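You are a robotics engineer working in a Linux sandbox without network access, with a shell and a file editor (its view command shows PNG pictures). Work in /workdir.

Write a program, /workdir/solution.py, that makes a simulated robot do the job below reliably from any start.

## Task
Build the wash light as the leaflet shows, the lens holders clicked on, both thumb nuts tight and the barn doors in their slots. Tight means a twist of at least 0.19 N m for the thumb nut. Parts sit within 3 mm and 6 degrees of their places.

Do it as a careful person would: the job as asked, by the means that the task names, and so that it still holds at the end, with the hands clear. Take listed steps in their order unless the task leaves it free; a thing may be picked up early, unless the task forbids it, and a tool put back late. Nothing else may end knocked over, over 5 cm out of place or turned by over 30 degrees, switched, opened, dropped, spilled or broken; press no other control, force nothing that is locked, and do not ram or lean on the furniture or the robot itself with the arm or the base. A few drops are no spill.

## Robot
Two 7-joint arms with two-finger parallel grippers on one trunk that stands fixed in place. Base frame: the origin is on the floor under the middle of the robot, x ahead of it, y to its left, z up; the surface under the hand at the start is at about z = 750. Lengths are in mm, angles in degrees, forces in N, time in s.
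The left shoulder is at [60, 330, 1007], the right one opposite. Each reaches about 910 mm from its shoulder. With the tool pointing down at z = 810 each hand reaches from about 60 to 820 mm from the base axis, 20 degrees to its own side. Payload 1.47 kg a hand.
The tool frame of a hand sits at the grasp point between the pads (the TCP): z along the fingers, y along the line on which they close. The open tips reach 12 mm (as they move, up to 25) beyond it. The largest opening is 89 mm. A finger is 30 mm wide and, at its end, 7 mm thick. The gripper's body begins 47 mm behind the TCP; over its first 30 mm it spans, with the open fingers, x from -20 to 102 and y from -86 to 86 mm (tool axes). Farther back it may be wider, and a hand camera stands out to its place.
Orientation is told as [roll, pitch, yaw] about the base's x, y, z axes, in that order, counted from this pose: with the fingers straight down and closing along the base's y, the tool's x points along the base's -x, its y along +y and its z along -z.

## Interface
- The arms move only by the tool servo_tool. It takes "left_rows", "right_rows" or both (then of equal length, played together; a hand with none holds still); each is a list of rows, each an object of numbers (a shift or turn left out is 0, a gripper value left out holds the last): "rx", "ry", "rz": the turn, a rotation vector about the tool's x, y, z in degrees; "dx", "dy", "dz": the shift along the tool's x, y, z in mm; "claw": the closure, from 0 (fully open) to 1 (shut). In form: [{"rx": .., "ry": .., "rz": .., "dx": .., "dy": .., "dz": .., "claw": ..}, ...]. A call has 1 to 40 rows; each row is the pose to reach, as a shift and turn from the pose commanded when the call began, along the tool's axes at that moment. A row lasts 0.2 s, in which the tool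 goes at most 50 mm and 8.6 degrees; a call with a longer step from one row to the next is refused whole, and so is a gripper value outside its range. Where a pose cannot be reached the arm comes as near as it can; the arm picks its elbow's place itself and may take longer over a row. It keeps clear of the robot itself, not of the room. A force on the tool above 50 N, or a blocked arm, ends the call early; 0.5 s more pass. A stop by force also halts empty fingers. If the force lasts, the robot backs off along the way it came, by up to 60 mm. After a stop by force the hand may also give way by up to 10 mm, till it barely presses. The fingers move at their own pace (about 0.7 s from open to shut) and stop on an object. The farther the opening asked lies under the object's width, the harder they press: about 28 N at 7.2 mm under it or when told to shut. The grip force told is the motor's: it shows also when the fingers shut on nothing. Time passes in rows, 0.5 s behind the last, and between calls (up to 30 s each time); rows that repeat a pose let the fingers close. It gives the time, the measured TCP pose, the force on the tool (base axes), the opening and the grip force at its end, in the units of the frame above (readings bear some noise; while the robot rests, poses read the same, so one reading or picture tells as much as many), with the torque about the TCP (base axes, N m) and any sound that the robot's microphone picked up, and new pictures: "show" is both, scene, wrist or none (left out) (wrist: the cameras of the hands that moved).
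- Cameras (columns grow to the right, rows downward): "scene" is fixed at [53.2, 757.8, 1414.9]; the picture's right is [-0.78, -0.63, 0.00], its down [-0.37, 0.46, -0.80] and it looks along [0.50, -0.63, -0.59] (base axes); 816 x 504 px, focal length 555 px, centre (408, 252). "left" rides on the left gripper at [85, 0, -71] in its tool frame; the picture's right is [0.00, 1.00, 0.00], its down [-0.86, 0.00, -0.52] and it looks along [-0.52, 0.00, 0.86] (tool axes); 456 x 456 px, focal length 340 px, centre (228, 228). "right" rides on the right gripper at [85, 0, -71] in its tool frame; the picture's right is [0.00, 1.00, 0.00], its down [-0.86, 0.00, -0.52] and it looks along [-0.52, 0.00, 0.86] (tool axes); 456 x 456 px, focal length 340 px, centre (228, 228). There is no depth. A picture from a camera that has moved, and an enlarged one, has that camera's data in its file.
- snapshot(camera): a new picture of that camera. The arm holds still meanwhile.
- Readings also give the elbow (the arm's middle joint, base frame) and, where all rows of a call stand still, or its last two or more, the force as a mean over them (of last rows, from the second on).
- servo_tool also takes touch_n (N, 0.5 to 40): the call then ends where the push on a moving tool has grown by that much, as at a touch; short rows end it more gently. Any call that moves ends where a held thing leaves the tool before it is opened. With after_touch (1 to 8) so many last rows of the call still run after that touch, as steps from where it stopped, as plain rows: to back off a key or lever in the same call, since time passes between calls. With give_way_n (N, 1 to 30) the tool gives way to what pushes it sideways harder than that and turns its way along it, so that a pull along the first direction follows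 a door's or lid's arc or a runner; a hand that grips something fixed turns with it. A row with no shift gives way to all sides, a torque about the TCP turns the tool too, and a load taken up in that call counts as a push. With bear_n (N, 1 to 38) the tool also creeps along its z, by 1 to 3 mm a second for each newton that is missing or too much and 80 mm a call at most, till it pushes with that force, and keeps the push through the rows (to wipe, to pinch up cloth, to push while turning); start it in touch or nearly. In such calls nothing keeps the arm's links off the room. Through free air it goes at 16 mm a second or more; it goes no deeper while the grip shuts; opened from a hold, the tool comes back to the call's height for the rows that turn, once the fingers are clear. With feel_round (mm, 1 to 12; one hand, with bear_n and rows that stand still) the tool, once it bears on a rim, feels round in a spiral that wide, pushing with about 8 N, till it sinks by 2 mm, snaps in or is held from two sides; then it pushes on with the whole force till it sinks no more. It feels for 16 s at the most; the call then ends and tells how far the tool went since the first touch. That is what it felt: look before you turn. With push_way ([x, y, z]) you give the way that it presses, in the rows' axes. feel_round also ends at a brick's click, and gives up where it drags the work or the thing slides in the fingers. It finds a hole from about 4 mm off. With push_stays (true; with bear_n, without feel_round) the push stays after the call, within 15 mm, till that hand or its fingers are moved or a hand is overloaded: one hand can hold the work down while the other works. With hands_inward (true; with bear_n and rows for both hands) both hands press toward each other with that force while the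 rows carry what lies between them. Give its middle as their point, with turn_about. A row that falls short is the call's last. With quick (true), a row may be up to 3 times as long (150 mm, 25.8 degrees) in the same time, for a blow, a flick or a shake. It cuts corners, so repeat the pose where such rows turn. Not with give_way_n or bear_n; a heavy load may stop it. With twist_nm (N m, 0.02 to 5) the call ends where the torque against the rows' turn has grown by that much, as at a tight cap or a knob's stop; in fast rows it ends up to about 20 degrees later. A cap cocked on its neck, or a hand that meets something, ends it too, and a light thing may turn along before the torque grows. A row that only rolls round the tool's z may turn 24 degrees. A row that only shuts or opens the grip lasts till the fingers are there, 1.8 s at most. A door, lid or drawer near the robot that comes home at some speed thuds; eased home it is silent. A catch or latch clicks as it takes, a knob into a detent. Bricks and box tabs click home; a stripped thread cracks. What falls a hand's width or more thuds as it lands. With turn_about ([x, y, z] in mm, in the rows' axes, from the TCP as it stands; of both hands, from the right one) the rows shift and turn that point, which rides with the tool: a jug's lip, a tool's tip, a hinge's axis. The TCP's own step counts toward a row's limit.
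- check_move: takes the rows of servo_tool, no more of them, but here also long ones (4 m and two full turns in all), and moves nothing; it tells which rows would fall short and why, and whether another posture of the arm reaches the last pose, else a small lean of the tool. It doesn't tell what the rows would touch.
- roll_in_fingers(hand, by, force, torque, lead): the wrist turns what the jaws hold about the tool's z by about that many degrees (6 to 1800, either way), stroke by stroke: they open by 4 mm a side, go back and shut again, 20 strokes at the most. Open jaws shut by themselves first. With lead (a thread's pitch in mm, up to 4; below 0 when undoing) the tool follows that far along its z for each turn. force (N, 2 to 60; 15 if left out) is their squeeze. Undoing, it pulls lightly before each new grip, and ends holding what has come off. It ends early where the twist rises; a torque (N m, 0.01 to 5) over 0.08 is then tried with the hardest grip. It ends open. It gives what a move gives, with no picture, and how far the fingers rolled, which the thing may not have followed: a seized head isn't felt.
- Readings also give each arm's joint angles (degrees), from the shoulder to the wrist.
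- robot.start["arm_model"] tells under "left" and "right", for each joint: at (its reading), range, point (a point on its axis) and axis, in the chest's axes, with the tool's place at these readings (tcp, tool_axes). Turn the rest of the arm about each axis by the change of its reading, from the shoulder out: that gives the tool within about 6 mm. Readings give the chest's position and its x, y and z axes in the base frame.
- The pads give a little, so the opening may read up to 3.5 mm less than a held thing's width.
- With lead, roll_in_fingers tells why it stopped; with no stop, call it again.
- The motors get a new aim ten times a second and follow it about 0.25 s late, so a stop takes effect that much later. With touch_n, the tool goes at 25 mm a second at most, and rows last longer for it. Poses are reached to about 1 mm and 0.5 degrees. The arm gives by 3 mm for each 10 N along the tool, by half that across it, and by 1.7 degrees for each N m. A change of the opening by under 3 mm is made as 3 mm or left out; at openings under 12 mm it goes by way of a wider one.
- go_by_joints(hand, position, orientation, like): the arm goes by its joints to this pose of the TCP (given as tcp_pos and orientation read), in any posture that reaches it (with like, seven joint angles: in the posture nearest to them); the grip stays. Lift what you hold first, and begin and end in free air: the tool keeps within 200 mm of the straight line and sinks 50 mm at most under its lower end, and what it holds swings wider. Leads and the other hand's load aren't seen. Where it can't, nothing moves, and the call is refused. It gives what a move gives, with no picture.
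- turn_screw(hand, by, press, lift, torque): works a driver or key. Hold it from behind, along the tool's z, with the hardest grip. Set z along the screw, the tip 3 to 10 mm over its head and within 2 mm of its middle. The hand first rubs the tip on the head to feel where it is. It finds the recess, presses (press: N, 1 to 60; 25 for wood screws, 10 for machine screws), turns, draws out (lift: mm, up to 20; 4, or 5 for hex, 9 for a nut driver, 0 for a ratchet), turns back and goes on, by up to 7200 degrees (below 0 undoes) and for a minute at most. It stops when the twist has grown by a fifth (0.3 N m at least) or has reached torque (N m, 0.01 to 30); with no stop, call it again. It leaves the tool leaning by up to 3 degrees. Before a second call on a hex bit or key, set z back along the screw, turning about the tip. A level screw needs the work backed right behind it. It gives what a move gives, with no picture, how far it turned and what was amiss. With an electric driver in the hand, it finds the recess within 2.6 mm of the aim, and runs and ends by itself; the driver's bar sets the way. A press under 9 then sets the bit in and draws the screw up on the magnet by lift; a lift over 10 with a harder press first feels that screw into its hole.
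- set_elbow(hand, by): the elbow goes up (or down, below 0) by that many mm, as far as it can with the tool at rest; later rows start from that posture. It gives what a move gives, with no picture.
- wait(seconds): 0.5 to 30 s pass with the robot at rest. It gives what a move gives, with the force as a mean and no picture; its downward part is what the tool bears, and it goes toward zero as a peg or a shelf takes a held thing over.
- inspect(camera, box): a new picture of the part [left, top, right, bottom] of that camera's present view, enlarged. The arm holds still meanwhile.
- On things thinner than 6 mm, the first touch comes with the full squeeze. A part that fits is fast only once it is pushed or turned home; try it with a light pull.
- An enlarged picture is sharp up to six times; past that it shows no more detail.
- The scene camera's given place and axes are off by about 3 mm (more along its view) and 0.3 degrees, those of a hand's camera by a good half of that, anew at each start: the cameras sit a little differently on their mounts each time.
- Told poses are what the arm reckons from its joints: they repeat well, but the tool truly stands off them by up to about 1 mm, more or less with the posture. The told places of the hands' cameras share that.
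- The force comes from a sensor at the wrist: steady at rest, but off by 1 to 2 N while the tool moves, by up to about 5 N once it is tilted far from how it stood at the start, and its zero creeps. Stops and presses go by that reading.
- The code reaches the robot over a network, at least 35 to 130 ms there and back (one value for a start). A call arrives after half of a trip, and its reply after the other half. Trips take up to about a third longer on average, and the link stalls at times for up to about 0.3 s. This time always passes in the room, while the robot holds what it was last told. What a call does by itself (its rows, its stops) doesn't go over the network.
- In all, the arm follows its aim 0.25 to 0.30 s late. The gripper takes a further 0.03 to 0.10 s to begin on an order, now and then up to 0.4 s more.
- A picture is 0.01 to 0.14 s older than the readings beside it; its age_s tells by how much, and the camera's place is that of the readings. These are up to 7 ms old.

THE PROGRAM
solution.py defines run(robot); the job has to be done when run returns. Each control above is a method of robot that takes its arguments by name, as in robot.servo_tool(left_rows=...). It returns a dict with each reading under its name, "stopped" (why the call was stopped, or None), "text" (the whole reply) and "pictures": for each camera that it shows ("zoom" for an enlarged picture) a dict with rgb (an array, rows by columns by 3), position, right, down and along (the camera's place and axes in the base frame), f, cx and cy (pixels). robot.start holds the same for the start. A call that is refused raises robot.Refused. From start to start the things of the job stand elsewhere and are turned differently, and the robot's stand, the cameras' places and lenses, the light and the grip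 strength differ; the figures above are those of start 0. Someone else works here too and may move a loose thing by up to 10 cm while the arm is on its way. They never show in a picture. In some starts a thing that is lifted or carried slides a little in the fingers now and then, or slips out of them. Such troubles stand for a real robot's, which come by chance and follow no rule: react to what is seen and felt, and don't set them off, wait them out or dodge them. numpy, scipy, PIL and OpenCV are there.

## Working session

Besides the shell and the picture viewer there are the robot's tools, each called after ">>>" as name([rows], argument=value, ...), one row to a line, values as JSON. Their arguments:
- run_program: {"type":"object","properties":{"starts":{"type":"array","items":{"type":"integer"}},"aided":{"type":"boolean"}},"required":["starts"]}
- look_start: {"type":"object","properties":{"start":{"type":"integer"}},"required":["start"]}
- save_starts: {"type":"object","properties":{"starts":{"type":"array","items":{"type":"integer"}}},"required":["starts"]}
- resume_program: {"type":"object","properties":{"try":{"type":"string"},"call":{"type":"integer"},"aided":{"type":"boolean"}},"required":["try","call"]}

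Start 0 reads:
clock: 0.0
left_tcp_pos: [363.3, 146.6, 1099.9]
left_orientation: [0.0, 0.0, 0.1]
left_wrist_force: [0.0, 0.0, 0.0]
left_ft_torque: [0.0, 0.0, 0.0]
left_grip_width: 88.9
left_grip_force: 0.2
left_joint angles: [62.8, -26.4, -23.9, 117.9, -10.4, 86.6, -138.1]
left_elbow: [38.9, 416.8, 1291.0]
right_tcp_pos: [375.0, -112.8, 1101.7]
right_orientation: [0.0, 0.0, 0.0]
right_wrist_force: [0.0, 0.0, 0.0]
right_ft_torque: [0.0, 0.0, 0.0]
right_grip_width: 88.9
right_grip_force: 0.0
right_joint angles: [55.5, -19.1, -17.0, 113.2, -5.5, 85.3, -140.2]
right_elbow: [45.0, -378.9, 1299.9]
chest position: [-0.0, -0.0, 1006.9]
chest axes: [[1.0, 0.0004, 0.0], [-0.0004, 1.0, 0.0], [0.0, 0.0, 1.0]]
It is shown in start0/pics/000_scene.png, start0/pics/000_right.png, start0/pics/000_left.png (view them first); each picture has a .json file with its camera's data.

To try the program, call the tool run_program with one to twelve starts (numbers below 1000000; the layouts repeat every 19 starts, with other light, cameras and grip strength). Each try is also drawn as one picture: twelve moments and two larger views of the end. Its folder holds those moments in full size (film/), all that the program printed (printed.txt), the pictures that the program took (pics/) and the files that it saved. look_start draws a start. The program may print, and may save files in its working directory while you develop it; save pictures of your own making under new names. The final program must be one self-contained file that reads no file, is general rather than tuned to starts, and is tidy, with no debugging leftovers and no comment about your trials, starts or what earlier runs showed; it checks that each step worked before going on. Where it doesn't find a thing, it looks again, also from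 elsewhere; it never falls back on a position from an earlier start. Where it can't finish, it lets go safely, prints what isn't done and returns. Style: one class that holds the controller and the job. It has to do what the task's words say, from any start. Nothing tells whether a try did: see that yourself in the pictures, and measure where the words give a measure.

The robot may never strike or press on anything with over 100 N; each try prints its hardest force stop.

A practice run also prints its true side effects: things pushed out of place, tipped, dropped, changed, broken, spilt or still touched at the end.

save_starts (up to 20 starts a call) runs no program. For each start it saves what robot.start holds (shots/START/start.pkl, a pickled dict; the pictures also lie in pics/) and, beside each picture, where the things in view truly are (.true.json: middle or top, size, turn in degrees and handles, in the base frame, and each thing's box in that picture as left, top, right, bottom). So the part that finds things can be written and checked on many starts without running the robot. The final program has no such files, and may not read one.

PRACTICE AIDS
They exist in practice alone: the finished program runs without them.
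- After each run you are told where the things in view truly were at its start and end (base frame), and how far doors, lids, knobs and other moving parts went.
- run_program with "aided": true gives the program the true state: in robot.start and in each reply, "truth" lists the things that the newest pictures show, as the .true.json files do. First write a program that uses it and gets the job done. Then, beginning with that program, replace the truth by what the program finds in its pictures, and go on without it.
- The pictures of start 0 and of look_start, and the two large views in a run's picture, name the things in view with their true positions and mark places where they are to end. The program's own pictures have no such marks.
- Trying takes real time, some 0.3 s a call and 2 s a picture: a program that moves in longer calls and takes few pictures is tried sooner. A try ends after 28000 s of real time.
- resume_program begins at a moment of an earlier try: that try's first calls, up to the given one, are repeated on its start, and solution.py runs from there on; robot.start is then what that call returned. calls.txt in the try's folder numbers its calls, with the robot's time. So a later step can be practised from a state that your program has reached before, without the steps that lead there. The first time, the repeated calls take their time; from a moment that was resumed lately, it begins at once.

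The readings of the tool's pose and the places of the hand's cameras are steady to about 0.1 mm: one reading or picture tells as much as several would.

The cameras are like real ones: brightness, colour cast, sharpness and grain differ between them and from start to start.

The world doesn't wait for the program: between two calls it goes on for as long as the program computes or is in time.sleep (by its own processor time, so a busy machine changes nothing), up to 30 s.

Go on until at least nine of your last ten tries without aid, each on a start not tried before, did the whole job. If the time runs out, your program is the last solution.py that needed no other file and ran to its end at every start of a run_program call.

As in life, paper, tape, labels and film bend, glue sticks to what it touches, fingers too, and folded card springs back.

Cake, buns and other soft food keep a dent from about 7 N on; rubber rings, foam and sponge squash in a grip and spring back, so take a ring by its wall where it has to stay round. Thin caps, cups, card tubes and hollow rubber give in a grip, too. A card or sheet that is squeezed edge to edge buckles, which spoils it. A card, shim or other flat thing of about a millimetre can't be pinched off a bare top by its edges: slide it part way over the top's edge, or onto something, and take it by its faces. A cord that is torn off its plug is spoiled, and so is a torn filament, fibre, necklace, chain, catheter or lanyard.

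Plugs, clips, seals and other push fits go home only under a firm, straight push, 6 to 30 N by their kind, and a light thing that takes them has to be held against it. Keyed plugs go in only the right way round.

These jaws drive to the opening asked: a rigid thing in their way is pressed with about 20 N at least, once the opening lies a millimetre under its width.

```bash
cd /workdir && ls -laR . | head -50 && cat start0/pics/*.json && nproc && free -g && python3 -c "import cv2, numpy, scipy; print(cv2.__version__, numpy.__version__, scipy.__version__)"; python3 --version
```

```text
.:
total 16
drwxr-xr-x  4 agent agent 4096 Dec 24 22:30 .
drwxr-xr-x 22 root  root  4096 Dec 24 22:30 ..
drwxr-xr-x  2 agent agent 4096 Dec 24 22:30 pics
drwxr-xr-x  3 agent agent 4096 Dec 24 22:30 start0

./pics:
total 8
drwxr-xr-x 2 agent agent 4096 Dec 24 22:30 .
drwxr-xr-x 4 agent agent 4096 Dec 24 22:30 ..

./start0:
total 12
drwxr-xr-x 3 agent agent 4096 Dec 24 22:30 .
drwxr-xr-x 4 agent agent 4096 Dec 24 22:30 ..
drwxr-xr-x 2 agent agent 4096 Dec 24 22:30 pics

./start0/pics:
total 1236
drwxr-xr-x 2 agent agent   4096 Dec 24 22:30 .
drwxr-xr-x 3 agent agent   4096 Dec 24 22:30 ..
-rw-r--r-- 1 agent agent    195 Jan  1  1970 000_left.json
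-rw-r--r-- 1 agent agent 308267 Jan  1  1970 000_left.png
-rw-r--r-- 1 agent agent    195 Jan  1  1970 000_right.json
-rw-r--r-- 1 agent agent 261002 Jan  1  1970 000_right.png
-rw-r--r-- 1 agent agent    195 Jan  1  1970 000_scene.json
-rw-r--r-- 1 agent agent 670343 Jan  1  1970 000_scene.png
{"position": [279.6, 147.2, 1169.9], "right": [-0.0016, 1.0, -0.0015], "down": [0.8565, 0.0021, 0.5161], "along": [0.5161, -0.0004, -0.8565], "f": 340.0, "cx": 228.0, "cy": 228.0, "age_s": 0.043}{"position": [290.8, -113.0, 1173.2], "right": [-0.0005, 1.0, -0.0012], "down": [0.8565, 0.001, 0.5161], "along": [0.5161, -0.0008, -0.8565], "f": 340.0, "cx": 228.0, "cy": 228.0, "age_s": 0.039}{"position": [53.2, 757.8, 1414.9], "right": [-0.779, -0.6271, 0.0], "down": [-0.3722, 0.4624, -0.8048], "along": [0.5046, -0.6269, -0.5936], "f": 554.9, "cx": 408.0, "cy": 252.0, "age_s": 0.025}2
               total        used        free      shared  buff/cache   available
Mem:               3           0           3           0           0           3
Swap:              0           0           0
4.12.0 2.3.5 1.16.1
Python 3.13.15
```

View /workdir/start0/pics/000_scene.png

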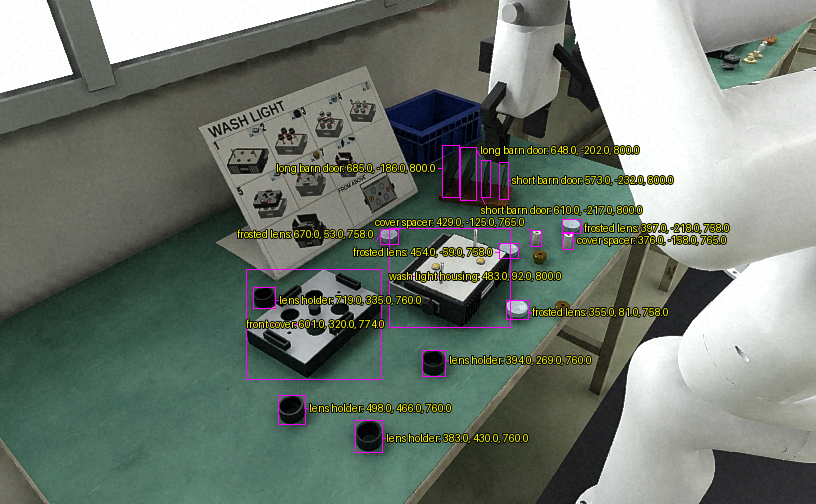

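View /workdir/start0/pics/000_right.png

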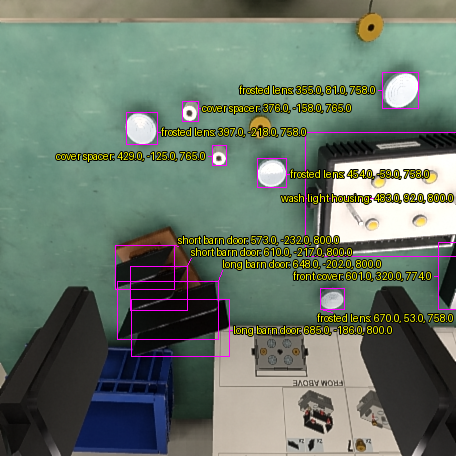

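View /workdir/start0/pics/000_left.png

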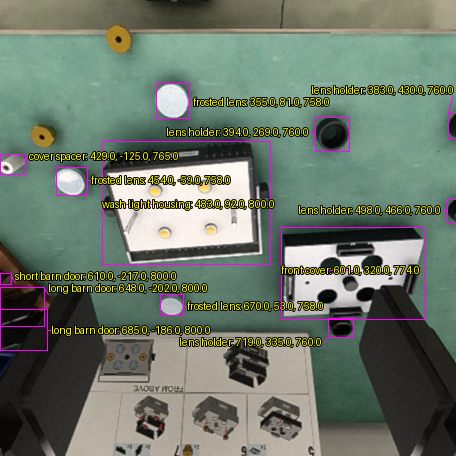

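>>> save_starts(starts=[0,1,2,3,4,5,6,7,8,9,10,11,12,13,14,15,16,17,18])

```text
shots/0: start.pkl, pics/000_scene.true.json, pics/000_right.true.json, pics/000_left.true.json
shots/1: start.pkl, pics/000_scene.true.json, pics/000_right.true.json, pics/000_left.true.json
shots/2: start.pkl, pics/000_scene.true.json, pics/000_right.true.json, pics/000_left.true.json
shots/3: start.pkl, pics/000_scene.true.json, pics/000_right.true.json, pics/000_left.true.json
shots/4: start.pkl, pics/000_scene.true.json, pics/000_right.true.json, pics/000_left.true.json
shots/5: start.pkl, pics/000_scene.true.json, pics/000_right.true.json, pics/000_left.true.json
shots/6: start.pkl, pics/000_scene.true.json, pics/000_right.true.json, pics/000_left.true.json
shots/7: start.pkl, pics/000_scene.true.json, pics/000_right.true.json, pics/000_left.true.json
shots/8: start.pkl, pics/000_scene.true.json, pics/000_right.true.json, pics/000_left.true.json
shots/9: start.pkl, pics/000_scene.true.json, pics/000_right.true.json, pics/000_left.true.json
shots/10: start.pkl, pics/000_scene.true.json, pics/000_right.true.json, pics/000_left.true.json
shots/11: start.pkl, pics/000_scene.true.json, pics/000_right.true.json, pics/000_left.true.json
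shots/12: start.pkl, pics/000_scene.true.json, pics/000_right.true.json, pics/000_left.true.json
shots/13: start.pkl, pics/000_scene.true.json, pics/000_right.true.json, pics/000_left.true.json
shots/14: start.pkl, pics/000_scene.true.json, pics/000_right.true.json, pics/000_left.true.json
shots/15: start.pkl, pics/000_scene.true.json, pics/000_right.true.json, pics/000_left.true.json
shots/16: start.pkl, pics/000_scene.true.json, pics/000_right.true.json, pics/000_left.true.json
shots/17: start.pkl, pics/000_scene.true.json, pics/000_right.true.json, pics/000_left.true.json
shots/18: start.pkl, pics/000_scene.true.json, pics/000_right.true.json, pics/000_left.true.json
```

```bash
cd /workdir && cat > solution.py <<'E'
import numpy as np
from PIL import Image
def run(robot):
    print({k:v for k,v in robot.start.items() if k not in('pictures',)})
    print([m for m in dir(robot) if not m.startswith('_')])
    for i,(cam,box) in enumerate([('scene',[190,60,430,280]),('scene',[195,90,315,200]),('scene',[290,60,410,170]),('scene',[220,160,340,270]),('scene',[300,130,420,240]),('scene',[380,210,530,340]),('scene',[240,255,390,390]),('scene',[420,130,530,215]),('left',[90,325,330,456])]):
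        r=robot.inspect(camera=cam,box=box)
        print(r['text'])
        p=r['pictures']['zoom']
        print({k:v for k,v in p.items() if k!='rgb'},p['rgb'].shape)
E
```

```text
(no output)
```

>>> run_program(starts=[0], aided=true)

```text
start 0: the program ran to its end; ended at 1 s after 9 calls; force stops 0; side effects: none; picture: runs/002_start0/film.png
truly, at the start (base frame, mm): wash light housing middle [483.0, 92.0, 800.0], turned -85.0 degrees; frosted lens middle [355.0, 81.0, 758.0], turned -22.0 degrees; frosted lens middle [397.0, -218.0, 758.0], turned 162.0 degrees; frosted lens middle [670.0, 53.0, 758.0], turned 176.0 degrees; frosted lens middle [454.0, -59.0, 758.0], turned -159.0 degrees; front cover middle [601.0, 320.0, 774.0], turned 94.0 degrees; cover spacer middle [429.0, -125.0, 765.0], turned -96.0 degrees; cover spacer middle [376.0, -158.0, 765.0], turned -136.0 degrees; long barn door middle [685.0, -186.0, 800.0], turned -68.0 degrees; long barn door middle [648.0, -202.0, 800.0], turned -68.0 degrees; short barn door middle [610.0, -217.0, 800.0], turned -68.0 degrees; short barn door middle [573.0, -232.0, 800.0], turned -68.0 degrees; lens holder middle [719.0, 335.0, 760.0], turned -72.0 degrees; lens holder middle [498.0, 466.0, 760.0], turned -122.0 degrees; lens holder middle [394.0, 269.0, 760.0], turned 105.0 degrees; lens holder middle [383.0, 430.0, 760.0], turned -67.0 degrees
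truly, at the end (base frame, mm): wash light housing middle [483.0, 92.0, 800.0], turned -85.0 degrees; frosted lens middle [355.0, 81.0, 758.0], turned -22.0 degrees; frosted lens middle [397.0, -218.0, 758.0], turned 162.0 degrees; frosted lens middle [670.0, 53.0, 758.0], turned 176.0 degrees; frosted lens middle [454.0, -59.0, 758.0], turned -159.0 degrees; front cover middle [601.0, 320.0, 774.0], turned 94.0 degrees; cover spacer middle [429.0, -125.0, 765.0], turned -96.0 degrees; cover spacer middle [376.0, -158.0, 765.0], turned -136.0 degrees; long barn door middle [685.0, -186.0, 800.0], turned -68.0 degrees; long barn door middle [648.0, -202.0, 800.0], turned -68.0 degrees; short barn door middle [610.0, -217.0, 800.0], turned -68.0 degrees; short barn door middle [573.0, -232.0, 800.0], turned -68.0 degrees; lens holder middle [719.0, 335.0, 760.0], turned -72.0 degrees; lens holder middle [498.0, 466.0, 760.0], turned -122.0 degrees; lens holder middle [394.0, 269.0, 760.0], turned 105.0 degrees; lens holder middle [383.0, 430.0, 760.0], turned -67.0 degrees
,  0.4624, -0.8048]), 'along': array([ 0.5046, -0.6269, -0.5936]), 'f': 1271.1, 'cx': 632.5, 'cy': 439.9, 'age_s': 0.018} (504, 816, 3)
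4.58 times; it has an f, cx and cy of its own
{'position': array([  53.2,  757.8, 1414.9]), 'right': array([-0.779 , -0.6271,  0.    ]), 'down': array([-0.3722,  0.4624, -0.8048]), 'along': array([ 0.5046, -0.6269, -0.5936]), 'f': 2542.2, 'cx': 1109.0, 'cy': 742.3, 'age_s': 0.032} (504, 816, 3)
4.58 times; it has an f, cx and cy of its own
{'position': array([  53.2,  757.8, 1414.9]), 'right': array([-0.779 , -0.6271,  0.    ]), 'down': array([-0.3722,  0.4624, -0.8048]), 'along': array([ 0.5046, -0.6269, -0.5936]), 'f': 2542.2, 'cx': 673.7, 'cy': 879.7, 'age_s': 0.035} (504, 816, 3)
4.58 times; it has an f, cx and cy of its own
{'position': array([  53.2,  757.8, 1414.9]), 'right': array([-0.779 , -0.6271,  0.    ]), 'down': array([-0.3722,  0.4624, -0.8048]), 'along': array([ 0.5046, -0.6269, -0.5936]), 'f': 2542.2, 'cx': 994.5, 'cy': 421.5, 'age_s': 0.048} (504, 816, 3)
4.58 times; it has an f, cx and cy of its own
{'position': array([  53.2,  757.8, 1414.9]), 'right': array([-0.779 , -0.6271,  0.    ]), 'down': array([-0.3722,  0.4624, -0.8048]), 'along': array([ 0.5046, -0.6269, -0.5936]), 'f': 2542.2, 'cx': 627.9, 'cy': 559.0, 'age_s': 0.018} (504, 816, 3)
3.88 times; it has an f, cx and cy of its own
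{'position': array([  53.2,  757.8, 1414.9]), 'right': array([-0.779 , -0.6271,  0.    ]), 'down': array([-0.3722,  0.4624, -0.8048]), 'along': array([ 0.5046, -0.6269, -0.5936]), 'f': 2151.1, 'cx': 225.8, 'cy': 162.8, 'age_s': 0.031} (504, 816, 3)
3.73 times; it has an f, cx and cy of its own
{'position': array([  53.2,  757.8, 1414.9]), 'right': array([-0.779 , -0.6271,  0.    ]), 'down': array([-0.3722,  0.4624, -0.8048]), 'along': array([ 0.5046, -0.6269, -0.5936]), 'f': 2071.5, 'cx': 755.2, 'cy': -11.2, 'age_s': 0.034} (504, 816, 3)
5.93 times; it has an f, cx and cy of its own
{'position': array([  53.2,  757.8, 1414.9]), 'right': array([-0.779 , -0.6271,  0.    ]), 'down': array([-0.3722,  0.4624, -0.8048]), 'along': array([ 0.5046, -0.6269, -0.5936]), 'f': 3290.0, 'cx': 10.7, 'cy': 723.4, 'age_s': 0.037} (504, 816, 3)
1.90 times; it has an f, cx and cy of its own
{'position': array([ 279.7,  147.1, 1169.9]), 'right': array([-0.0013,  1.    , -0.0015]), 'down': array([0.8565, 0.0018, 0.5162]), 'along': array([ 5.162e-01, -6.000e-04, -8.565e-01]), 'f': 645.9, 'cx': 262.2, 'cy': 22.8, 'age_s': 0.035} (456, 456, 3)
```

```bash
cd /workdir && ls -R runs | head -60; head -c 7000 runs/002_start0/printed.txt; cat runs/002_start0/calls.txt; cat shots/0/pics/000_left.true.json
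```

```text
runs:
002_start0

runs/002_start0:
calls.txt
film
film.png
pics
printed.txt
solution.py

runs/002_start0/film:
00_0s.png
01_0s.png
02_0s.png
03_0s.png
04_0s.png
05_0s.png
06_1s.png
07_1s.png
08_1s.png
09_1s.png
10_1s.png
11_1s.png

runs/002_start0/pics:
000_left.json
000_left.png
000_right.json
000_right.png
000_scene.json
000_scene.png
001_zoom.json
001_zoom.png
002_zoom.json
002_zoom.png
003_zoom.json
003_zoom.png
004_zoom.json
004_zoom.png
005_zoom.json
005_zoom.png
006_zoom.json
006_zoom.png
007_zoom.json
007_zoom.png
008_zoom.json
008_zoom.png
009_zoom.json
009_zoom.png
{'stopped': None, 'text': 'clock: 0.0\nleft_tcp_pos: [363.3, 146.6, 1099.9]\nleft_orientation: [0.0, 0.0, 0.1]\nleft_wrist_force: [0.0, 0.0, 0.0]\nleft_ft_torque: [0.0, 0.0, 0.0]\nleft_grip_width: 88.9\nleft_grip_force: 0.2\nleft_joint angles: [62.8, -26.4, -23.9, 117.9, -10.4, 86.6, -138.1]\nleft_elbow: [38.9, 416.8, 1291.0]\nright_tcp_pos: [375.0, -112.8, 1101.7]\nright_orientation: [0.0, 0.0, 0.0]\nright_wrist_force: [0.0, 0.0, 0.0]\nright_ft_torque: [0.0, 0.0, 0.0]\nright_grip_width: 88.9\nright_grip_force: 0.0\nright_joint angles: [55.5, -19.1, -17.0, 113.2, -5.5, 85.3, -140.2]\nright_elbow: [45.0, -378.9, 1299.9]\nchest position: [-0.0, -0.0, 1006.9]\nchest axes: [[1.0, 0.0004, 0.0], [-0.0004, 1.0, 0.0], [0.0, 0.0, 1.0]]', 'clock': 0.0, 'left_tcp_pos': [363.3, 146.6, 1099.9], 'left_orientation': [0.0, 0.0, 0.1], 'left_wrist_force': [0.0, 0.0, 0.0], 'left_ft_torque': [0.0, 0.0, 0.0], 'left_grip_width': 88.9, 'left_grip_force': 0.2, 'left_joint angles': [62.8, -26.4, -23.9, 117.9, -10.4, 86.6, -138.1], 'left_elbow': [38.9, 416.8, 1291.0], 'right_tcp_pos': [375.0, -112.8, 1101.7], 'right_orientation': [0.0, 0.0, 0.0], 'right_wrist_force': [0.0, 0.0, 0.0], 'right_ft_torque': [0.0, 0.0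, 0.0], 'right_grip_width': 88.9, 'right_grip_force': 0.0, 'right_joint angles': [55.5, -19.1, -17.0, 113.2, -5.5, 85.3, -140.2], 'right_elbow': [45.0, -378.9, 1299.9], 'chest position': [-0.0, -0.0, 1006.9], 'chest axes': [[1.0, 0.0004, 0.0], [-0.0004, 1.0, 0.0], [0.0, 0.0, 1.0]], 'truth': [{'name': 'wash light housing', 'centre': [483.0, 92.0, 800.0], 'size': [209.0, 150.0, 101.0], 'yaw': -85.0, 'tilt': 0, 'foot_top_z': [750.0, 851.0]}, {'name': 'frosted lens', 'centre': [355.0, 81.0, 758.0], 'size': [36.0, 36.0, 17.0], 'yaw': -22.0, 'tilt': 0, 'foot_top_z': [750.0, 767.0]}, {'name': 'frosted lens', 'centre': [397.0, -218.0, 758.0], 'size': [36.0, 36.0, 17.0], 'yaw': 162.0, 'tilt': 0, 'foot_top_z': [750.0, 767.0]}, {'name': 'frosted lens', 'centre': [670.0, 53.0, 758.0], 'size': [36.0, 36.0, 17.0], 'yaw': 176.0, 'tilt': 0, 'foot_top_z': [750.0, 767.0]}, {'name': 'frosted lens', 'centre': [454.0, -59.0, 758.0], 'size': [36.0, 36.0, 17.0], 'yaw': -159.0, 'tilt': 0, 'foot_top_z': [750.0, 767.0]}, {'name': 'front cover', 'centre': [601.0, 320.0, 774.0], 'size': [186.0, 130.0, 48.0], 'yaw': 94.0, 'tilt': 0, 'foot_top_z': [750.0, 798.0]}, {'name': 'cover spacer', 'centre': [429.0, -125.0, 765.0], 'size': [16.0, 16.0, 30.0], 'yaw': -96.0, 'tilt': 0, 'foot_top_z': [750.0, 780.0]}, {'name': 'cover spacer', 'centre': [376.0, -158.0, 765.0], 'size': [16.0, 16.0, 30.0], 'yaw': -136.0, 'tilt': 0, 'foot_top_z': [750.0, 780.0]}, {'name': 'long barn door', 'centre': [685.0, -186.0, 800.0], 'size': [158.0, 5.0, 72.0], 'yaw': -68.0, 'tilt': 2, 'foot_top_z': [764.0, 836.0]}, {'name': 'long barn door', 'centre': [648.0, -202.0, 800.0], 'size': [158.0, 5.0, 72.0], 'yaw': -68.0, 'tilt': 2, 'foot_top_z': [764.0, 836.0]}, {'name': 'short barn door', 'centre': [610.0, -217.0, 800.0], 'size': [92.0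, 5.0, 72.0], 'yaw': -68.0, 'tilt': 0, 'foot_top_z': [764.0, 836.0]}, {'name': 'short barn door', 'centre': [573.0, -232.0, 800.0], 'size': [92.0, 5.0, 72.0], 'yaw': -68.0, 'tilt': 0, 'foot_top_z': [764.0, 836.0]}, {'name': 'lens holder', 'centre': [719.0, 335.0, 760.0], 'size': [36.0, 36.0, 20.0], 'yaw': -72.0, 'tilt': 0, 'foot_top_z': [750.0, 770.0]}, {'name': 'lens holder', 'centre': [498.0, 466.0, 760.0], 'size': [36.0, 36.0, 20.0], 'yaw': -122.0, 'tilt': 0, 'foot_top_z': [750.0, 770.0]}, {'name': 'lens holder', 'centre': [394.0, 269.0, 760.0], 'size': [36.0, 36.0, 20.0], 'yaw': 105.0, 'tilt': 0, 'foot_top_z': [750.0, 770.0]}, {'name': 'lens holder', 'centre': [383.0, 430.0, 760.0], 'size': [36.0, 36.0, 20.0], 'yaw': -67.0, 'tilt': 0, 'foot_top_z': [750.0, 770.0]}], 'arm_model': {'left': {'at': [62.82, -26.4, -23.91, 117.86, -10.37, 86.62, -138.14], 'range': [[-175.0, 175.0], [-116.0, 118.0], [-175.0, 175.0], [-3.0, 181.0], [-175.0, 175.0], [-95.0, 178.0], [-175.0, 175.0]], 'point': [[60.0, 330.0, 0.0], [60.0, 330.0, 0.0], [0.5, 445.9, 262.4], [39.0, 417.4, 283.8], [306.7, 197.0, 339.6], [306.7, 197.0, 339.6], [363.3, 146.4, 242.6]], 'axis': [[0.0, 0.0, -1.0], [0.8896, 0.4568, 0.0], [0.2032, -0.3956, -0.8957], [0.6473, 0.7406, -0.1803], [-0.7444, 0.6651, 0.0591], [0.6662, 0.7458, -0.0006], [0.0006, 0.0003, 1.0]], 'slides': [False, False, False, False, False, False, False], 'tcp': [363.2, 146.3, 92.8], 'tool_axes': [[-1.0, -0.0014, 0.0006], [-0.0014, 1.0, -0.0003], [-0.0006, -0.0003, -1.0]]}, 'right': {'at': [55.46, -19.15, -16.97, 113.16, -5.49, 85.27, -140.18], 'range': [[-175.0, 175.0], [-116.0, 118.0], [-175.0, 175.0], [-3.0, 181.0], [-175.0, 175.0], [-95.0, 178.0], [-175.0, 175.0]], 'point': [[60.0, -330.0, 0.0], [60.0, -330.0, 0.0], [5.5, -409.2, 276.8], [45.0,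 -378.8, 293.3], [316.8, -161.8, 341.7], [316.8, -161.8, 341.7], [375.1, -113.1, 244.6]], 'axis': [[0.0, 0.0, 1.0], [-0.8237, 0.567, 0.0], [-0.186, -0.2702, 0.9447], [-0.6315, 0.7695, 0.0958], [0.7652, 0.6384, -0.0831], [-0.6405, 0.7679, 0.0005], [-0.0007, 0.0, -1.0]], 'slides': [False, False, False, False, False, False, False], 'tcp': [375.0, -113.1, 94.8], 'tool_axes': [[-1.0, -0.0002, 0.0007], [-0.0002, 1.0, 0.0], [-0.0007, 0.0, -1.0]]}}}
['Refused', 'start']
2.29 times; it has an f, cx and cy of its own
{'position': array([  53.2,  757.8, 1414.9]), 'right': array([-0.779 , -0.6271,  0.    ]), 'down': array([-0.3722,  0.4624, -0.8048]), 'along': array([ 0.5046, -0.6269, -0.5936]), 'f': 1271.1, 'cx': 632.5, 'cy': 439.9, 'age_s': 0.018} (504, 816, 3)
4.58 times; it has an f, cx and cy of its own
{'position': array([  53.2,  757.8, 1414.9]), 'right': array([-0.779 , -0.6271,  0.    ]), 'down': array([-0.3722,  0.4624, -0.8048]), 'along': array([ 0.5046, -0.6269, -0.5936]), 'f': 2542.2, 'cx': 1109.0, 'cy': 742.3, 'age_s': 0.032} (504, 816, 3)
4.58 times; it has an f, cx and cy of its own
{'position': array([  53.2,  757.8, 1414.9]), 'right': array([-0.779 , -0.6271,  0.    ]), 'down': array([-0.3722,  0.4624, -0.8048]), 'along': array([ 0.5046, -0.6269, -0.5936]), 'f': 2542.2, 'cx': 673.7, 'cy': 879.7, 'age_s': 0.035} (504, 816, 3)
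4.58 times; it has an f, cx and cy of its own
{'position': array([  53.2,  757.8, 1414.9]), 'right': array([-0.779 , -0.6271,  0.    ]), 'down': array([-0.3722,  0.4624, -0.8048]), 'along': array([ 0.5046, -0.6269, -0.5936]), 'f': 2542.2, 'cx': 994.5, 'cy': 421.5, 'age_s': 0.048} (504, 816, 3)
4.58 times; it has an f, cx and cy of its own
{'position': array([  53.2,  757.8, 1414.9]), 'right': array([-0.779 , -0.6271,  0.    ]), 'down': array([-0.3722,  0.4624, -0.8048]), 'along': array([ 0.5046, -0.6269, -0.5936]), 'f': 2542.2, 'cx': 627.9, 'cy': 559.0, 'age_s': 0.018} (504, 816, 3)
3.88 times; it has an f, cx and cy of its own
{'position': array([  53.2,  757.8, 1414.9]), 'right': array([-0.779 , -0.6271,  0.    ]), 'down': array([-0.3722,  0.4624, -0.8048]), 'along': array([ 0.5046, -0.6269, -0.5936]), 'f': 2151.1, 'cx': 221 0.1 s inspect
2 0.1 s inspect
3 0.2 s inspect
4 0.3 s inspect
5 0.4 s inspect
6 0.4 s inspect
7 0.5 s inspect
8 0.6 s inspect
9 0.7 s inspect
{"time_s": 0.0, "things": [{"name": "wash light housing", "centre": [483.0, 92.0, 800.0], "size": [209.0, 150.0, 101.0], "yaw": -85.0, "tilt": 0, "foot_top_z": [750.0, 851.0], "box": [102, 141, 270, 264]}, {"name": "frosted lens", "centre": [355.0, 81.0, 758.0], "size": [36.0, 36.0, 17.0], "yaw": -22.0, "tilt": 0, "foot_top_z": [750.0, 767.0], "box": [156, 83, 189, 118]}, {"name": "frosted lens", "centre": [397.0, -218.0, 758.0], "size": [36.0, 36.0, 17.0], "yaw": 162.0, "tilt": 0, "foot_top_z": [750.0, 767.0]}, {"name": "frosted lens", "centre": [670.0, 53.0, 758.0], "size": [36.0, 36.0, 17.0], "yaw": 176.0, "tilt": 0, "foot_top_z": [750.0, 767.0], "box": [160, 294, 183, 315]}, {"name": "frosted lens", "centre": [454.0, -59.0, 758.0], "size": [36.0, 36.0, 17.0], "yaw": -159.0, "tilt": 0, "foot_top_z": [750.0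, 767.0], "box": [56, 167, 87, 195]}, {"name": "front cover", "centre": [601.0, 320.0, 774.0], "size": [186.0, 130.0, 48.0], "yaw": 94.0, "tilt": 0, "foot_top_z": [750.0, 798.0], "box": [281, 227, 424, 319]}, {"name": "cover spacer", "centre": [429.0, -125.0, 765.0], "size": [16.0, 16.0, 30.0], "yaw": -96.0, "tilt": 0, "foot_top_z": [750.0, 780.0], "box": [0, 154, 25, 174]}, {"name": "cover spacer", "centre": [376.0, -158.0, 765.0], "size": [16.0, 16.0, 30.0], "yaw": -136.0, "tilt": 0, "foot_top_z": [750.0, 780.0]}, {"name": "long barn door", "centre": [685.0, -186.0, 800.0], "size": [158.0, 5.0, 72.0], "yaw": -68.0, "tilt": 2, "foot_top_z": [764.0, 836.0], "box": [0, 309, 47, 350]}, {"name": "long barn door", "centre": [648.0, -202.0, 800.0], "size": [158.0, 5.0, 72.0], "yaw": -68.0, "tilt": 2, "foot_top_z": [764.0, 836.0], "box": [0, 287, 44, 326]}, {"name": "short barn door", "centre": [610.0, -217.0, 800.0], "size": [92.0, 5.0, 72.0], "yaw": -68.0, "tilt": 0, "foot_top_z": [764.0, 836.0], "box": [0, 273, 11, 284]}, {"name": "short barn door", "centre": [573.0, -232.0, 800.0], "size": [92.0, 5.0, 72.0], "yaw": -68.0, "tilt": 0, "foot_top_z": [764.0, 836.0]}, {"name": "lens holder", "centre": [719.0, 335.0, 760.0], "size": [36.0, 36.0, 20.0], "yaw": -72.0, "tilt": 0, "foot_top_z": [750.0, 770.0], "box": [328, 318, 353, 337]}, {"name": "lens holder", "centre": [498.0, 466.0, 760.0], "size": [36.0, 36.0, 20.0], "yaw": -122.0, "tilt": 0, "foot_top_z": [750.0, 770.0], "box": [447, 199, 456, 222]}, {"name": "lens holder", "centre": [394.0, 269.0, 760.0], "size": [36.0, 36.0, 20.0], "yaw": 105.0, "tilt": 0, "foot_top_z": [750.0, 770.0], "box": [315, 117, 349, 151]}, {"name": "lens holder", "centre": [383.0, 430.0, 760.0], "size": [36.0, 36.0, 20.0], "yaw": -67.0, "tilt": 0,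 "foot_top_z": [750.0, 770.0], "box": [448, 113, 456, 138]}]}
```

View /workdir/runs/002_start0/film.png

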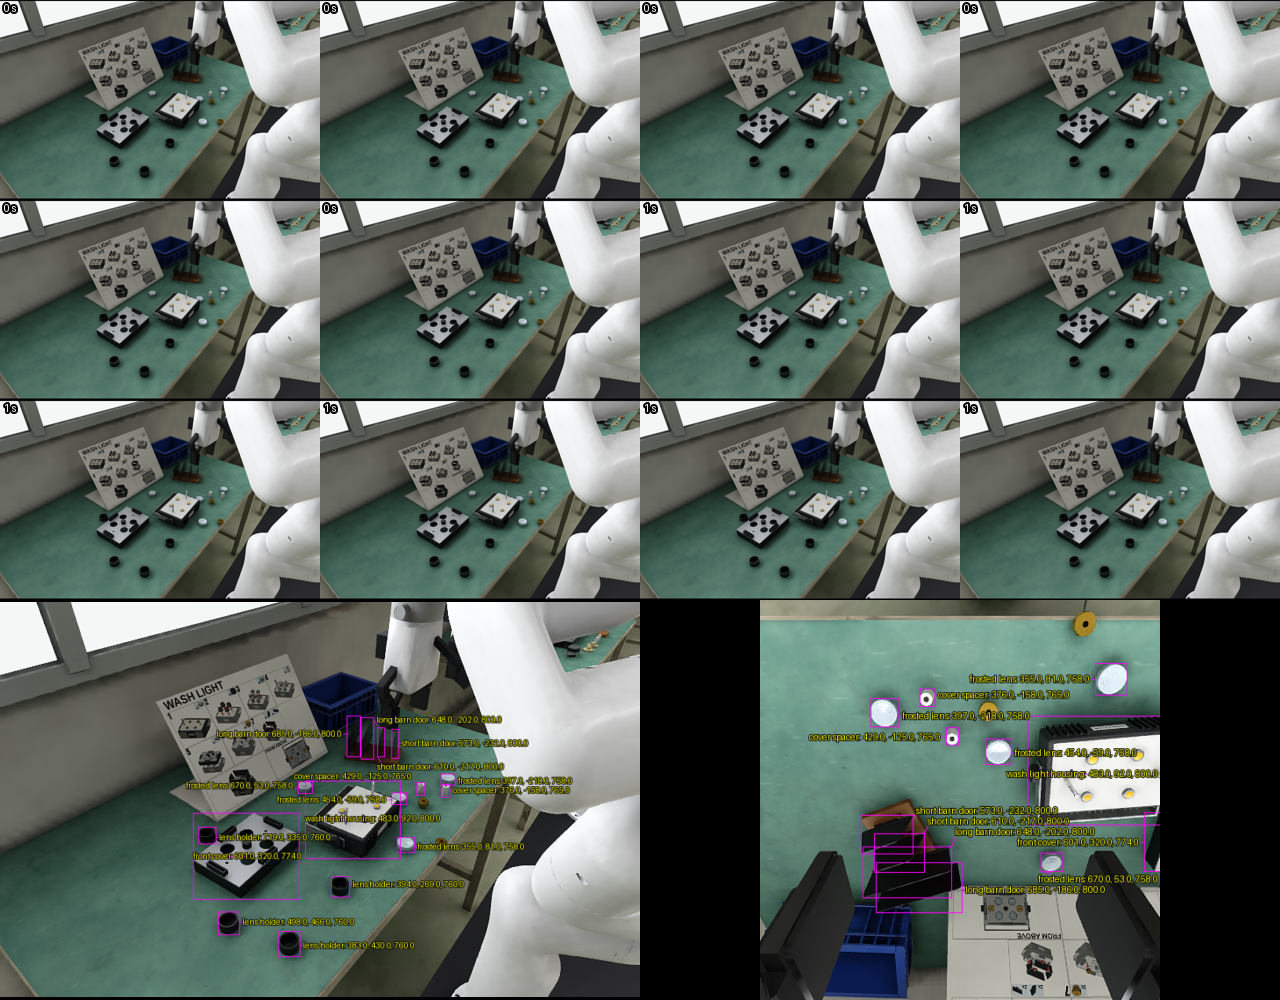

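View /workdir/runs/002_start0/pics/001_zoom.png

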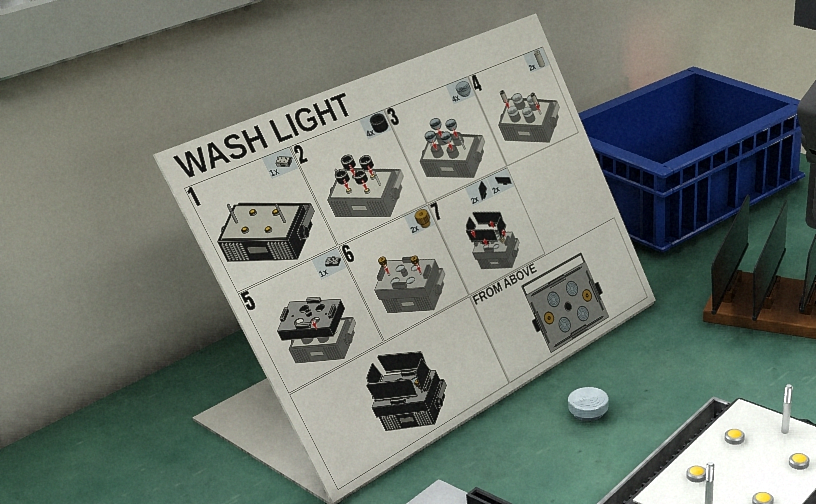

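View /workdir/runs/002_start0/pics/006_zoom.png

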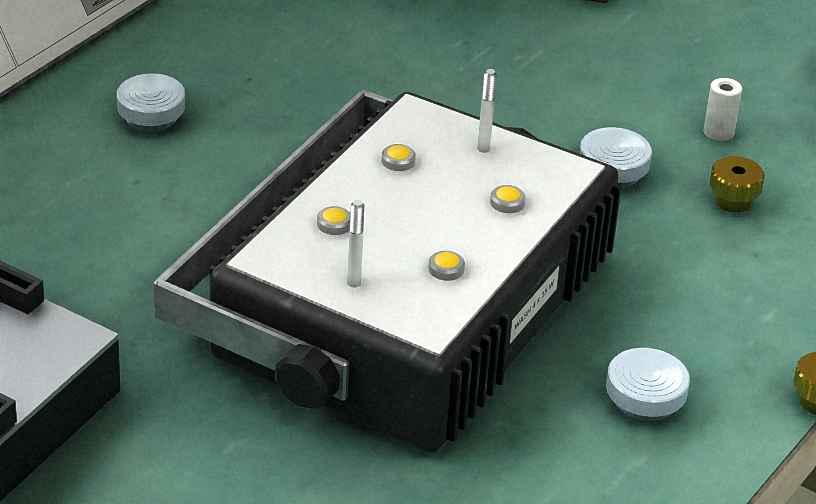

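View /workdir/runs/002_start0/pics/007_zoom.png

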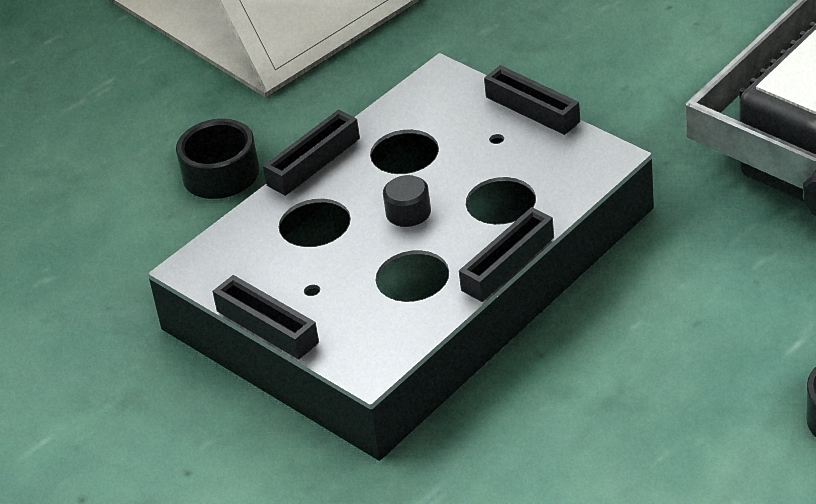

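View /workdir/runs/002_start0/pics/008_zoom.png

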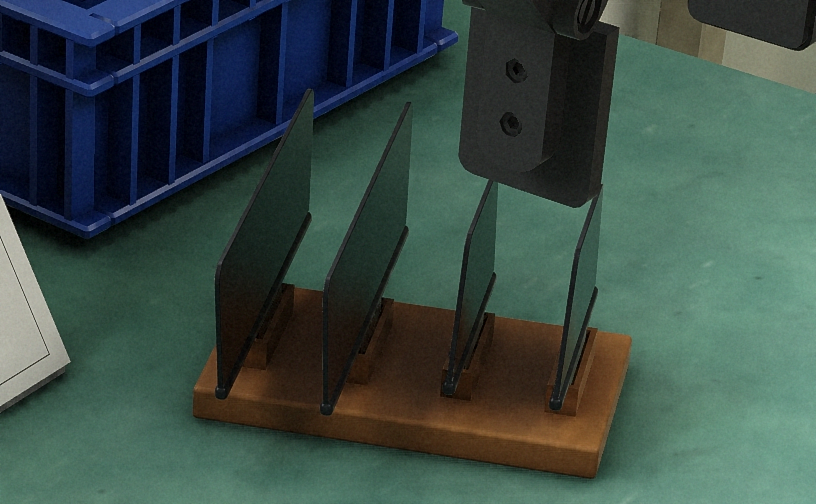

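```bash
cd /workdir && cat > montage.py <<'E'
import pickle,sys,numpy as np
from PIL import Image, ImageDraw
ims=[]
for s in range(19):
    st=pickle.load(open(f'shots/{s}/start.pkl','rb'))
    im=Image.fromarray(st['pictures']['scene']['rgb']);ImageDraw.Draw(im).text((5,5),str(s),fill=(255,0,0));ims.append(im)
    print(s,st['left_tcp_pos'],st['right_tcp_pos'],st['chest position'],st['pictures']['scene']['position'],st['pictures']['scene']['f'],st['pictures']['left']['f'],st['pictures']['right']['f'],st['pictures']['left']['rgb'].shape)
for k in range(0,19,6):
    W=Image.new('RGB',(816*2,504*3))
    for i,im in enumerate(ims[k:k+6]):W.paste(im,((i%2)*816,(i//2)*504))
    W.save(f'pics/m{k}.png')
E
python3 montage.py; python3 - <<'E'
import json,glob
for s in range(19):
    th={}
    for f in glob.glob(f'/workdir/shots/{s}/pics/*.true.json'):
        for t in json.load(open(f))['things']:
            th[(t['name'],tuple(t['centre']))]=t
    print(s,' | '.join(f"{t['name'].split()[-1][:5]} {t['centre'][0]:.0f},{t['centre'][1]:.0f}"+(f" y{t['yaw']:.0f} {t['size']} z{t['foot_top_z']}" if t['name'].split()[-1] in('housing','cover') else (f" y{t['yaw']:.0f}" if 'door' in t['name'] else '')) for k,t in sorted(th.items())))
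E
```

```text
0 [363.3, 146.6, 1099.9] [375.0, -112.8, 1101.7] [-0.0, -0.0, 1006.9] [  53.2  757.8 1414.9] 554.9 340.0 340.0 (456, 456, 3)
1 [384.0, 77.9, 1094.3] [397.0, -238.5, 1098.9] [0.1, 0.0, 1007.0] [-119.1 -396.3 1568. ] 679.5 340.0 340.0 (456, 456, 3)
2 [406.0, 222.3, 1042.0] [346.2, -183.5, 1115.0] [0.0, -0.0, 1006.8] [ 512.4 -640.  1471.9] 578.5 340.0 340.0 (456, 456, 3)
3 [409.8, 215.6, 1083.4] [425.5, -180.9, 1054.8] [0.1, -0.2, 1007.2] [ 186.9  993.4 1736.8] 692.4 340.0 340.0 (456, 456, 3)
4 [407.5, 220.0, 1037.8] [376.7, -107.5, 1101.1] [-0.0, 0.1, 1007.0] [ 239.   397.3 1818.8] 462.7 340.0 340.0 (456, 456, 3)
5 [391.0, 26.1, 1092.0] [382.4, -260.2, 1073.5] [0.1, -0.1, 1006.9] [ 135.8  837.8 1801.1] 692.4 340.0 340.0 (456, 456, 3)
6 [394.1, 243.4, 1089.7] [437.7, -149.5, 1026.6] [0.1, -0.0, 1007.0] [ 339.5 -188.7 1801.5] 481.4 340.0 340.0 (456, 456, 3)
7 [396.3, 239.9, 1080.3] [380.8, -91.3, 1089.0] [0.1, 0.1, 1006.9] [ 338.4  780.2 1625.5] 457.0 340.0 340.0 (456, 456, 3)
8 [451.4, 100.4, 1034.7] [405.1, -223.8, 1095.6] [0.0, 0.0, 1006.9] [ 322.5  740.1 1486.4] 548.0 340.0 340.0 (456, 456, 3)
9 [384.2, 76.7, 1082.3] [385.2, -256.6, 1119.2] [-0.2, -0.0, 1006.9] [ 177.8  -85.4 1856.5] 627.7 340.0 340.0 (456, 456, 3)
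10 [362.3, 148.6, 1087.1] [346.2, -183.5, 1103.0] [0.1, 0.1, 1007.1] [ 137.4   -4.  1798.8] 612.6 340.0 340.0 (456, 456, 3)
11 [372.9, 120.0, 1074.1] [420.7, -193.7, 1063.4] [0.0, 0.1, 1006.9] [ 418.3 -469.9 1696.7] 492.8 340.0 340.0 (456, 456, 3)
12 [377.0, 105.9, 1093.3] [405.1, -223.5, 1036.1] [-0.1, -0.1, 1007.0] [ 312.   813.5 1451.7] 524.3 340.0 340.0 (456, 456, 3)
13 [378.6, 100.5, 1097.0] [421.8, -190.8, 1051.1] [0.1, 0.1, 1007.1] [ 372.5  747.3 1549. ] 477.4 340.0 340.0 (456, 456, 3)
14 [436.6, 152.0, 1033.6] [425.2, -184.3, 1058.4] [-0.2, 0.0, 1006.8] [  36.4  845.  2303. ] 692.4 340.0 340.0 (456, 456, 3)
15 [414.9, 203.6, 1065.9] [457.4, -659.8, 1106.7] [0.0, -0.1, 1007.1] [ 332.7 -731.3 1769.8] 641.5 340.0 340.0 (456, 456, 3)
16 [390.5, 28.9, 1092.9] [471.8, -368.1, 1041.4] [-0.1, 0.1, 1007.1] [  80.1 -121.  1812.3] 595.7 340.0 340.0 (456, 456, 3)
17 [413.3, 208.0, 1089.4] [368.9, -130.1, 1072.5] [0.0, 0.1, 1007.1] [ 238.2 -712.2 1378.9] 686.6 340.0 340.0 (456, 456, 3)
18 [443.2, 133.6, 1023.6] [387.7, -253.0, 1112.7] [-0.0, -0.1, 1007.0] [ 216.8  845.5 1445.9] 617.0 340.0 340.0 (456, 456, 3)
0 space 376,-158 | space 429,-125 | cover 601,320 y94 [186.0, 130.0, 48.0] z[750.0, 798.0] | lens 355,81 | lens 397,-218 | lens 454,-59 | lens 670,53 | holde 383,430 | holde 394,269 | holde 498,466 | holde 719,335 | door 648,-202 y-68 | door 685,-186 y-68 | door 573,-232 y-68 | door 610,-217 y-68 | housi 483,92 y-85 [209.0, 150.0, 101.0] z[750.0, 851.0]
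1 space 323,196 | space 489,226 | cover 561,381 y1 [186.0, 130.0, 48.0] z[750.0, 798.0] | lens 244,-38 | lens 267,-203 | lens 351,-91 | lens 466,-87 | holde 253,87 | holde 260,303 | holde 396,314 | holde 568,106 | door 527,-245 y-93 | door 567,-247 y-93 | door 446,-240 y-93 | door 486,-243 y-93 | housi 421,57 y-87 [209.0, 150.0, 101.0] z[750.0, 851.0]
2 space 680,-107 | space 812,80 | cover 743,336 y-87 [186.0, 130.0, 48.0] z[750.0, 798.0] | lens 433,-63 | lens 452,-244 | lens 489,-150 | lens 593,-99 | holde 434,191 | holde 477,116 | holde 514,245 | holde 566,423 | door 638,-253 y-77 | door 677,-244 y-77 | door 558,-271 y-77 | door 597,-262 y-77 | housi 630,64 y-88 [209.0, 150.0, 101.0] z[750.0, 851.0]
3 space 450,38 | space 489,353 | cover 661,417 y-115 [186.0, 130.0, 48.0] z[750.0, 798.0] | lens 350,-127 | lens 494,-88 | lens 599,-97 | lens 728,-32 | holde 470,269 | holde 549,251 | holde 686,123 | holde 687,188 | door 606,-235 y-110 | door 643,-249 y-110 | door 529,-208 y-110 | door 567,-221 y-110 | housi 561,84 y-93 [209.0, 150.0, 101.0] z[750.0, 851.0]
4 space 350,425 | space 367,-76 | cover 604,430 y35 [186.0, 130.0, 48.0] z[750.0, 798.0] | lens 297,-273 | lens 355,-178 | lens 418,-26 | lens 420,-91 | holde 276,48 | holde 296,227 | holde 311,294 | holde 394,512 | door 573,-195 y-86 | door 613,-192 y-86 | door 492,-200 y-86 | door 532,-197 y-86 | housi 493,179 y26 [209.0, 150.0, 101.0] z[750.0, 851.0]
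5 space 483,146 | space 530,-4 | cover 734,256 y-88 [186.0, 130.0, 48.0] z[750.0, 798.0] | lens 447,-242 | lens 493,-407 | lens 530,96 | lens 570,-285 | holde 475,-117 | holde 544,207 | holde 624,10 | holde 770,53 | door 752,-353 y-117 | door 787,-371 y-117 | door 679,-316 y-117 | door 715,-334 y-117 | housi 673,-137 y-15 [209.0, 150.0, 101.0] z[750.0, 851.0]
6 space 474,400 | space 577,271 | cover 778,404 y78 [186.0, 130.0, 48.0] z[750.0, 798.0] | lens 386,-163 | lens 437,-47 | lens 456,59 | lens 525,270 | holde 376,274 | holde 378,53 | holde 637,211 | holde 726,239 | door 598,-214 y-62 | door 633,-195 y-62 | door 527,-253 y-62 | door 562,-234 y-62 | housi 638,39 y60 [209.0, 150.0, 101.0] z[750.0, 851.0]
7 space 352,440 | space 378,60 | cover 516,490 y-114 [186.0, 130.0, 48.0] z[750.0, 798.0] | lens 347,-200 | lens 350,169 | lens 425,-66 | lens 466,-250 | holde 340,382 | holde 394,254 | holde 424,182 | holde 589,323 | door 614,-146 y-73 | door 653,-134 y-73 | door 537,-170 y-73 | door 575,-158 y-73 | housi 575,153 y-179 [209.0, 150.0, 101.0] z[750.0, 851.0]
8 space 328,-28 | space 409,-52 | cover 592,280 y104 [186.0, 130.0, 48.0] z[750.0, 798.0] | lens 309,110 | lens 372,-121 | lens 442,-364 | lens 460,-206 | holde 269,242 | holde 425,147 | holde 439,273 | holde 563,98 | door 599,-291 y-89 | door 639,-291 y-89 | door 517,-293 y-89 | door 557,-292 y-89 | housi 565,-62 y90 [209.0, 150.0, 101.0] z[750.0, 851.0]
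9 space 386,181 | space 513,-224 | cover 622,318 y-69 [186.0, 130.0, 48.0] z[750.0, 798.0] | lens 379,-261 | lens 436,-337 | lens 529,-167 | lens 627,-13 | holde 345,239 | holde 348,51 | holde 457,198 | holde 649,72 | door 658,-315 y-94 | door 697,-317 y-94 | door 576,-309 y-94 | door 616,-312 y-94 | housi 504,18 y-86 [209.0, 150.0, 101.0] z[750.0, 851.0]
10 space 407,302 | space 580,-21 | cover 581,277 y74 [186.0, 130.0, 48.0] z[750.0, 798.0] | lens 317,-275 | lens 377,-182 | lens 444,-189 | lens 578,-163 | holde 280,-39 | holde 359,205 | holde 451,152 | holde 608,48 | door 604,-282 y-98 | door 644,-288 y-98 | door 524,-270 y-98 | door 563,-276 y-98 | housi 462,6 y-89 [209.0, 150.0, 101.0] z[750.0, 851.0]
11 space 444,77 | space 556,213 | cover 735,399 y-17 [186.0, 130.0, 48.0] z[750.0, 798.0] | lens 380,-313 | lens 440,-212 | lens 470,-357 | lens 578,-153 | holde 401,159 | holde 459,318 | holde 500,112 | holde 503,409 | door 647,-241 y-86 | door 687,-237 y-86 | door 566,-247 y-86 | door 606,-244 y-86 | housi 632,-5 y-178 [209.0, 150.0, 101.0] z[750.0, 851.0]
12 space 464,-86 | space 734,3 | cover 630,391 y-146 [186.0, 130.0, 48.0] z[750.0, 798.0] | lens 367,-24 | lens 441,118 | lens 676,-57 | lens 683,-255 | holde 444,254 | holde 450,364 | holde 680,76 | holde 703,228 | door 506,-217 y-111 | door 543,-231 y-111 | door 430,-188 y-111 | door 467,-202 y-111 | housi 558,46 y-90 [209.0, 150.0, 101.0] z[750.0, 851.0]
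13 space 249,342 | space 428,128 | cover 500,375 y-124 [186.0, 130.0, 48.0] z[750.0, 798.0] | lens 235,-62 | lens 273,-200 | lens 328,61 | lens 338,-351 | holde 316,403 | holde 323,285 | holde 480,94 | holde 559,108 | door 481,-240 y-90 | door 521,-240 y-90 | door 400,-240 y-90 | door 440,-240 y-90 | housi 441,-62 y-180 [209.0, 150.0, 101.0] z[750.0, 851.0]
14 space 475,231 | space 535,187 | cover 658,399 y106 [186.0, 130.0, 48.0] z[750.0, 798.0] | lens 495,-35 | lens 529,-327 | lens 742,-120 | lens 783,9 | holde 439,94 | holde 527,382 | holde 784,275 | holde 789,177 | door 681,-240 y-90 | door 721,-240 y-90 | door 600,-240 y-90 | door 640,-240 y-90 | housi 645,96 y-96 [209.0, 150.0, 101.0] z[750.0, 851.0]
15 space 429,-6 | space 570,-88 | cover 692,490 y-96 [186.0, 130.0, 48.0] z[750.0, 798.0] | lens 455,-139 | lens 485,-211 | lens 533,-290 | lens 713,-299 | holde 466,181 | holde 479,355 | holde 507,473 | holde 587,278 | door 675,-167 y-87 | door 715,-166 y-87 | door 594,-171 y-87 | door 634,-169 y-87 | housi 653,100 y108 [209.0, 150.0, 101.0] z[750.0, 851.0]
16 space 343,149 | space 583,50 | cover 588,309 y-114 [186.0, 130.0, 48.0] z[750.0, 798.0] | lens 343,-207 | lens 404,-232 | lens 558,-67 | lens 586,-185 | holde 270,-125 | holde 309,65 | holde 354,218 | holde 420,239 | door 542,-380 y-85 | door 582,-376 y-85 | door 461,-387 y-85 | door 501,-384 y-85 | housi 428,-40 y87 [209.0, 150.0, 101.0] z[750.0, 851.0]
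17 space 346,-9 | space 602,241 | cover 573,364 y-4 [186.0, 130.0, 48.0] z[750.0, 798.0] | lens 490,-270 | lens 491,-118 | lens 577,-112 | lens 609,166 | holde 322,189 | holde 353,431 | holde 410,221 | holde 662,226 | door 677,-196 y-90 | door 717,-197 y-90 | door 596,-195 y-90 | door 636,-196 y-90 | housi 456,72 y-95 [209.0, 150.0, 101.0] z[750.0, 851.0]
18 space 338,208 | space 538,59 | cover 523,350 y-165 [186.0, 130.0, 48.0] z[750.0, 798.0] | lens 232,-361 | lens 295,28 | lens 365,38 | lens 427,-308 | holde 221,55 | holde 412,191 | holde 555,172 | holde 617,130 | door 576,-301 y-95 | door 615,-304 y-95 | door 495,-293 y-95 | door 534,-297 y-95 | housi 465,-92 y-11 [209.0, 150.0, 101.0] z[750.0, 851.0]
```

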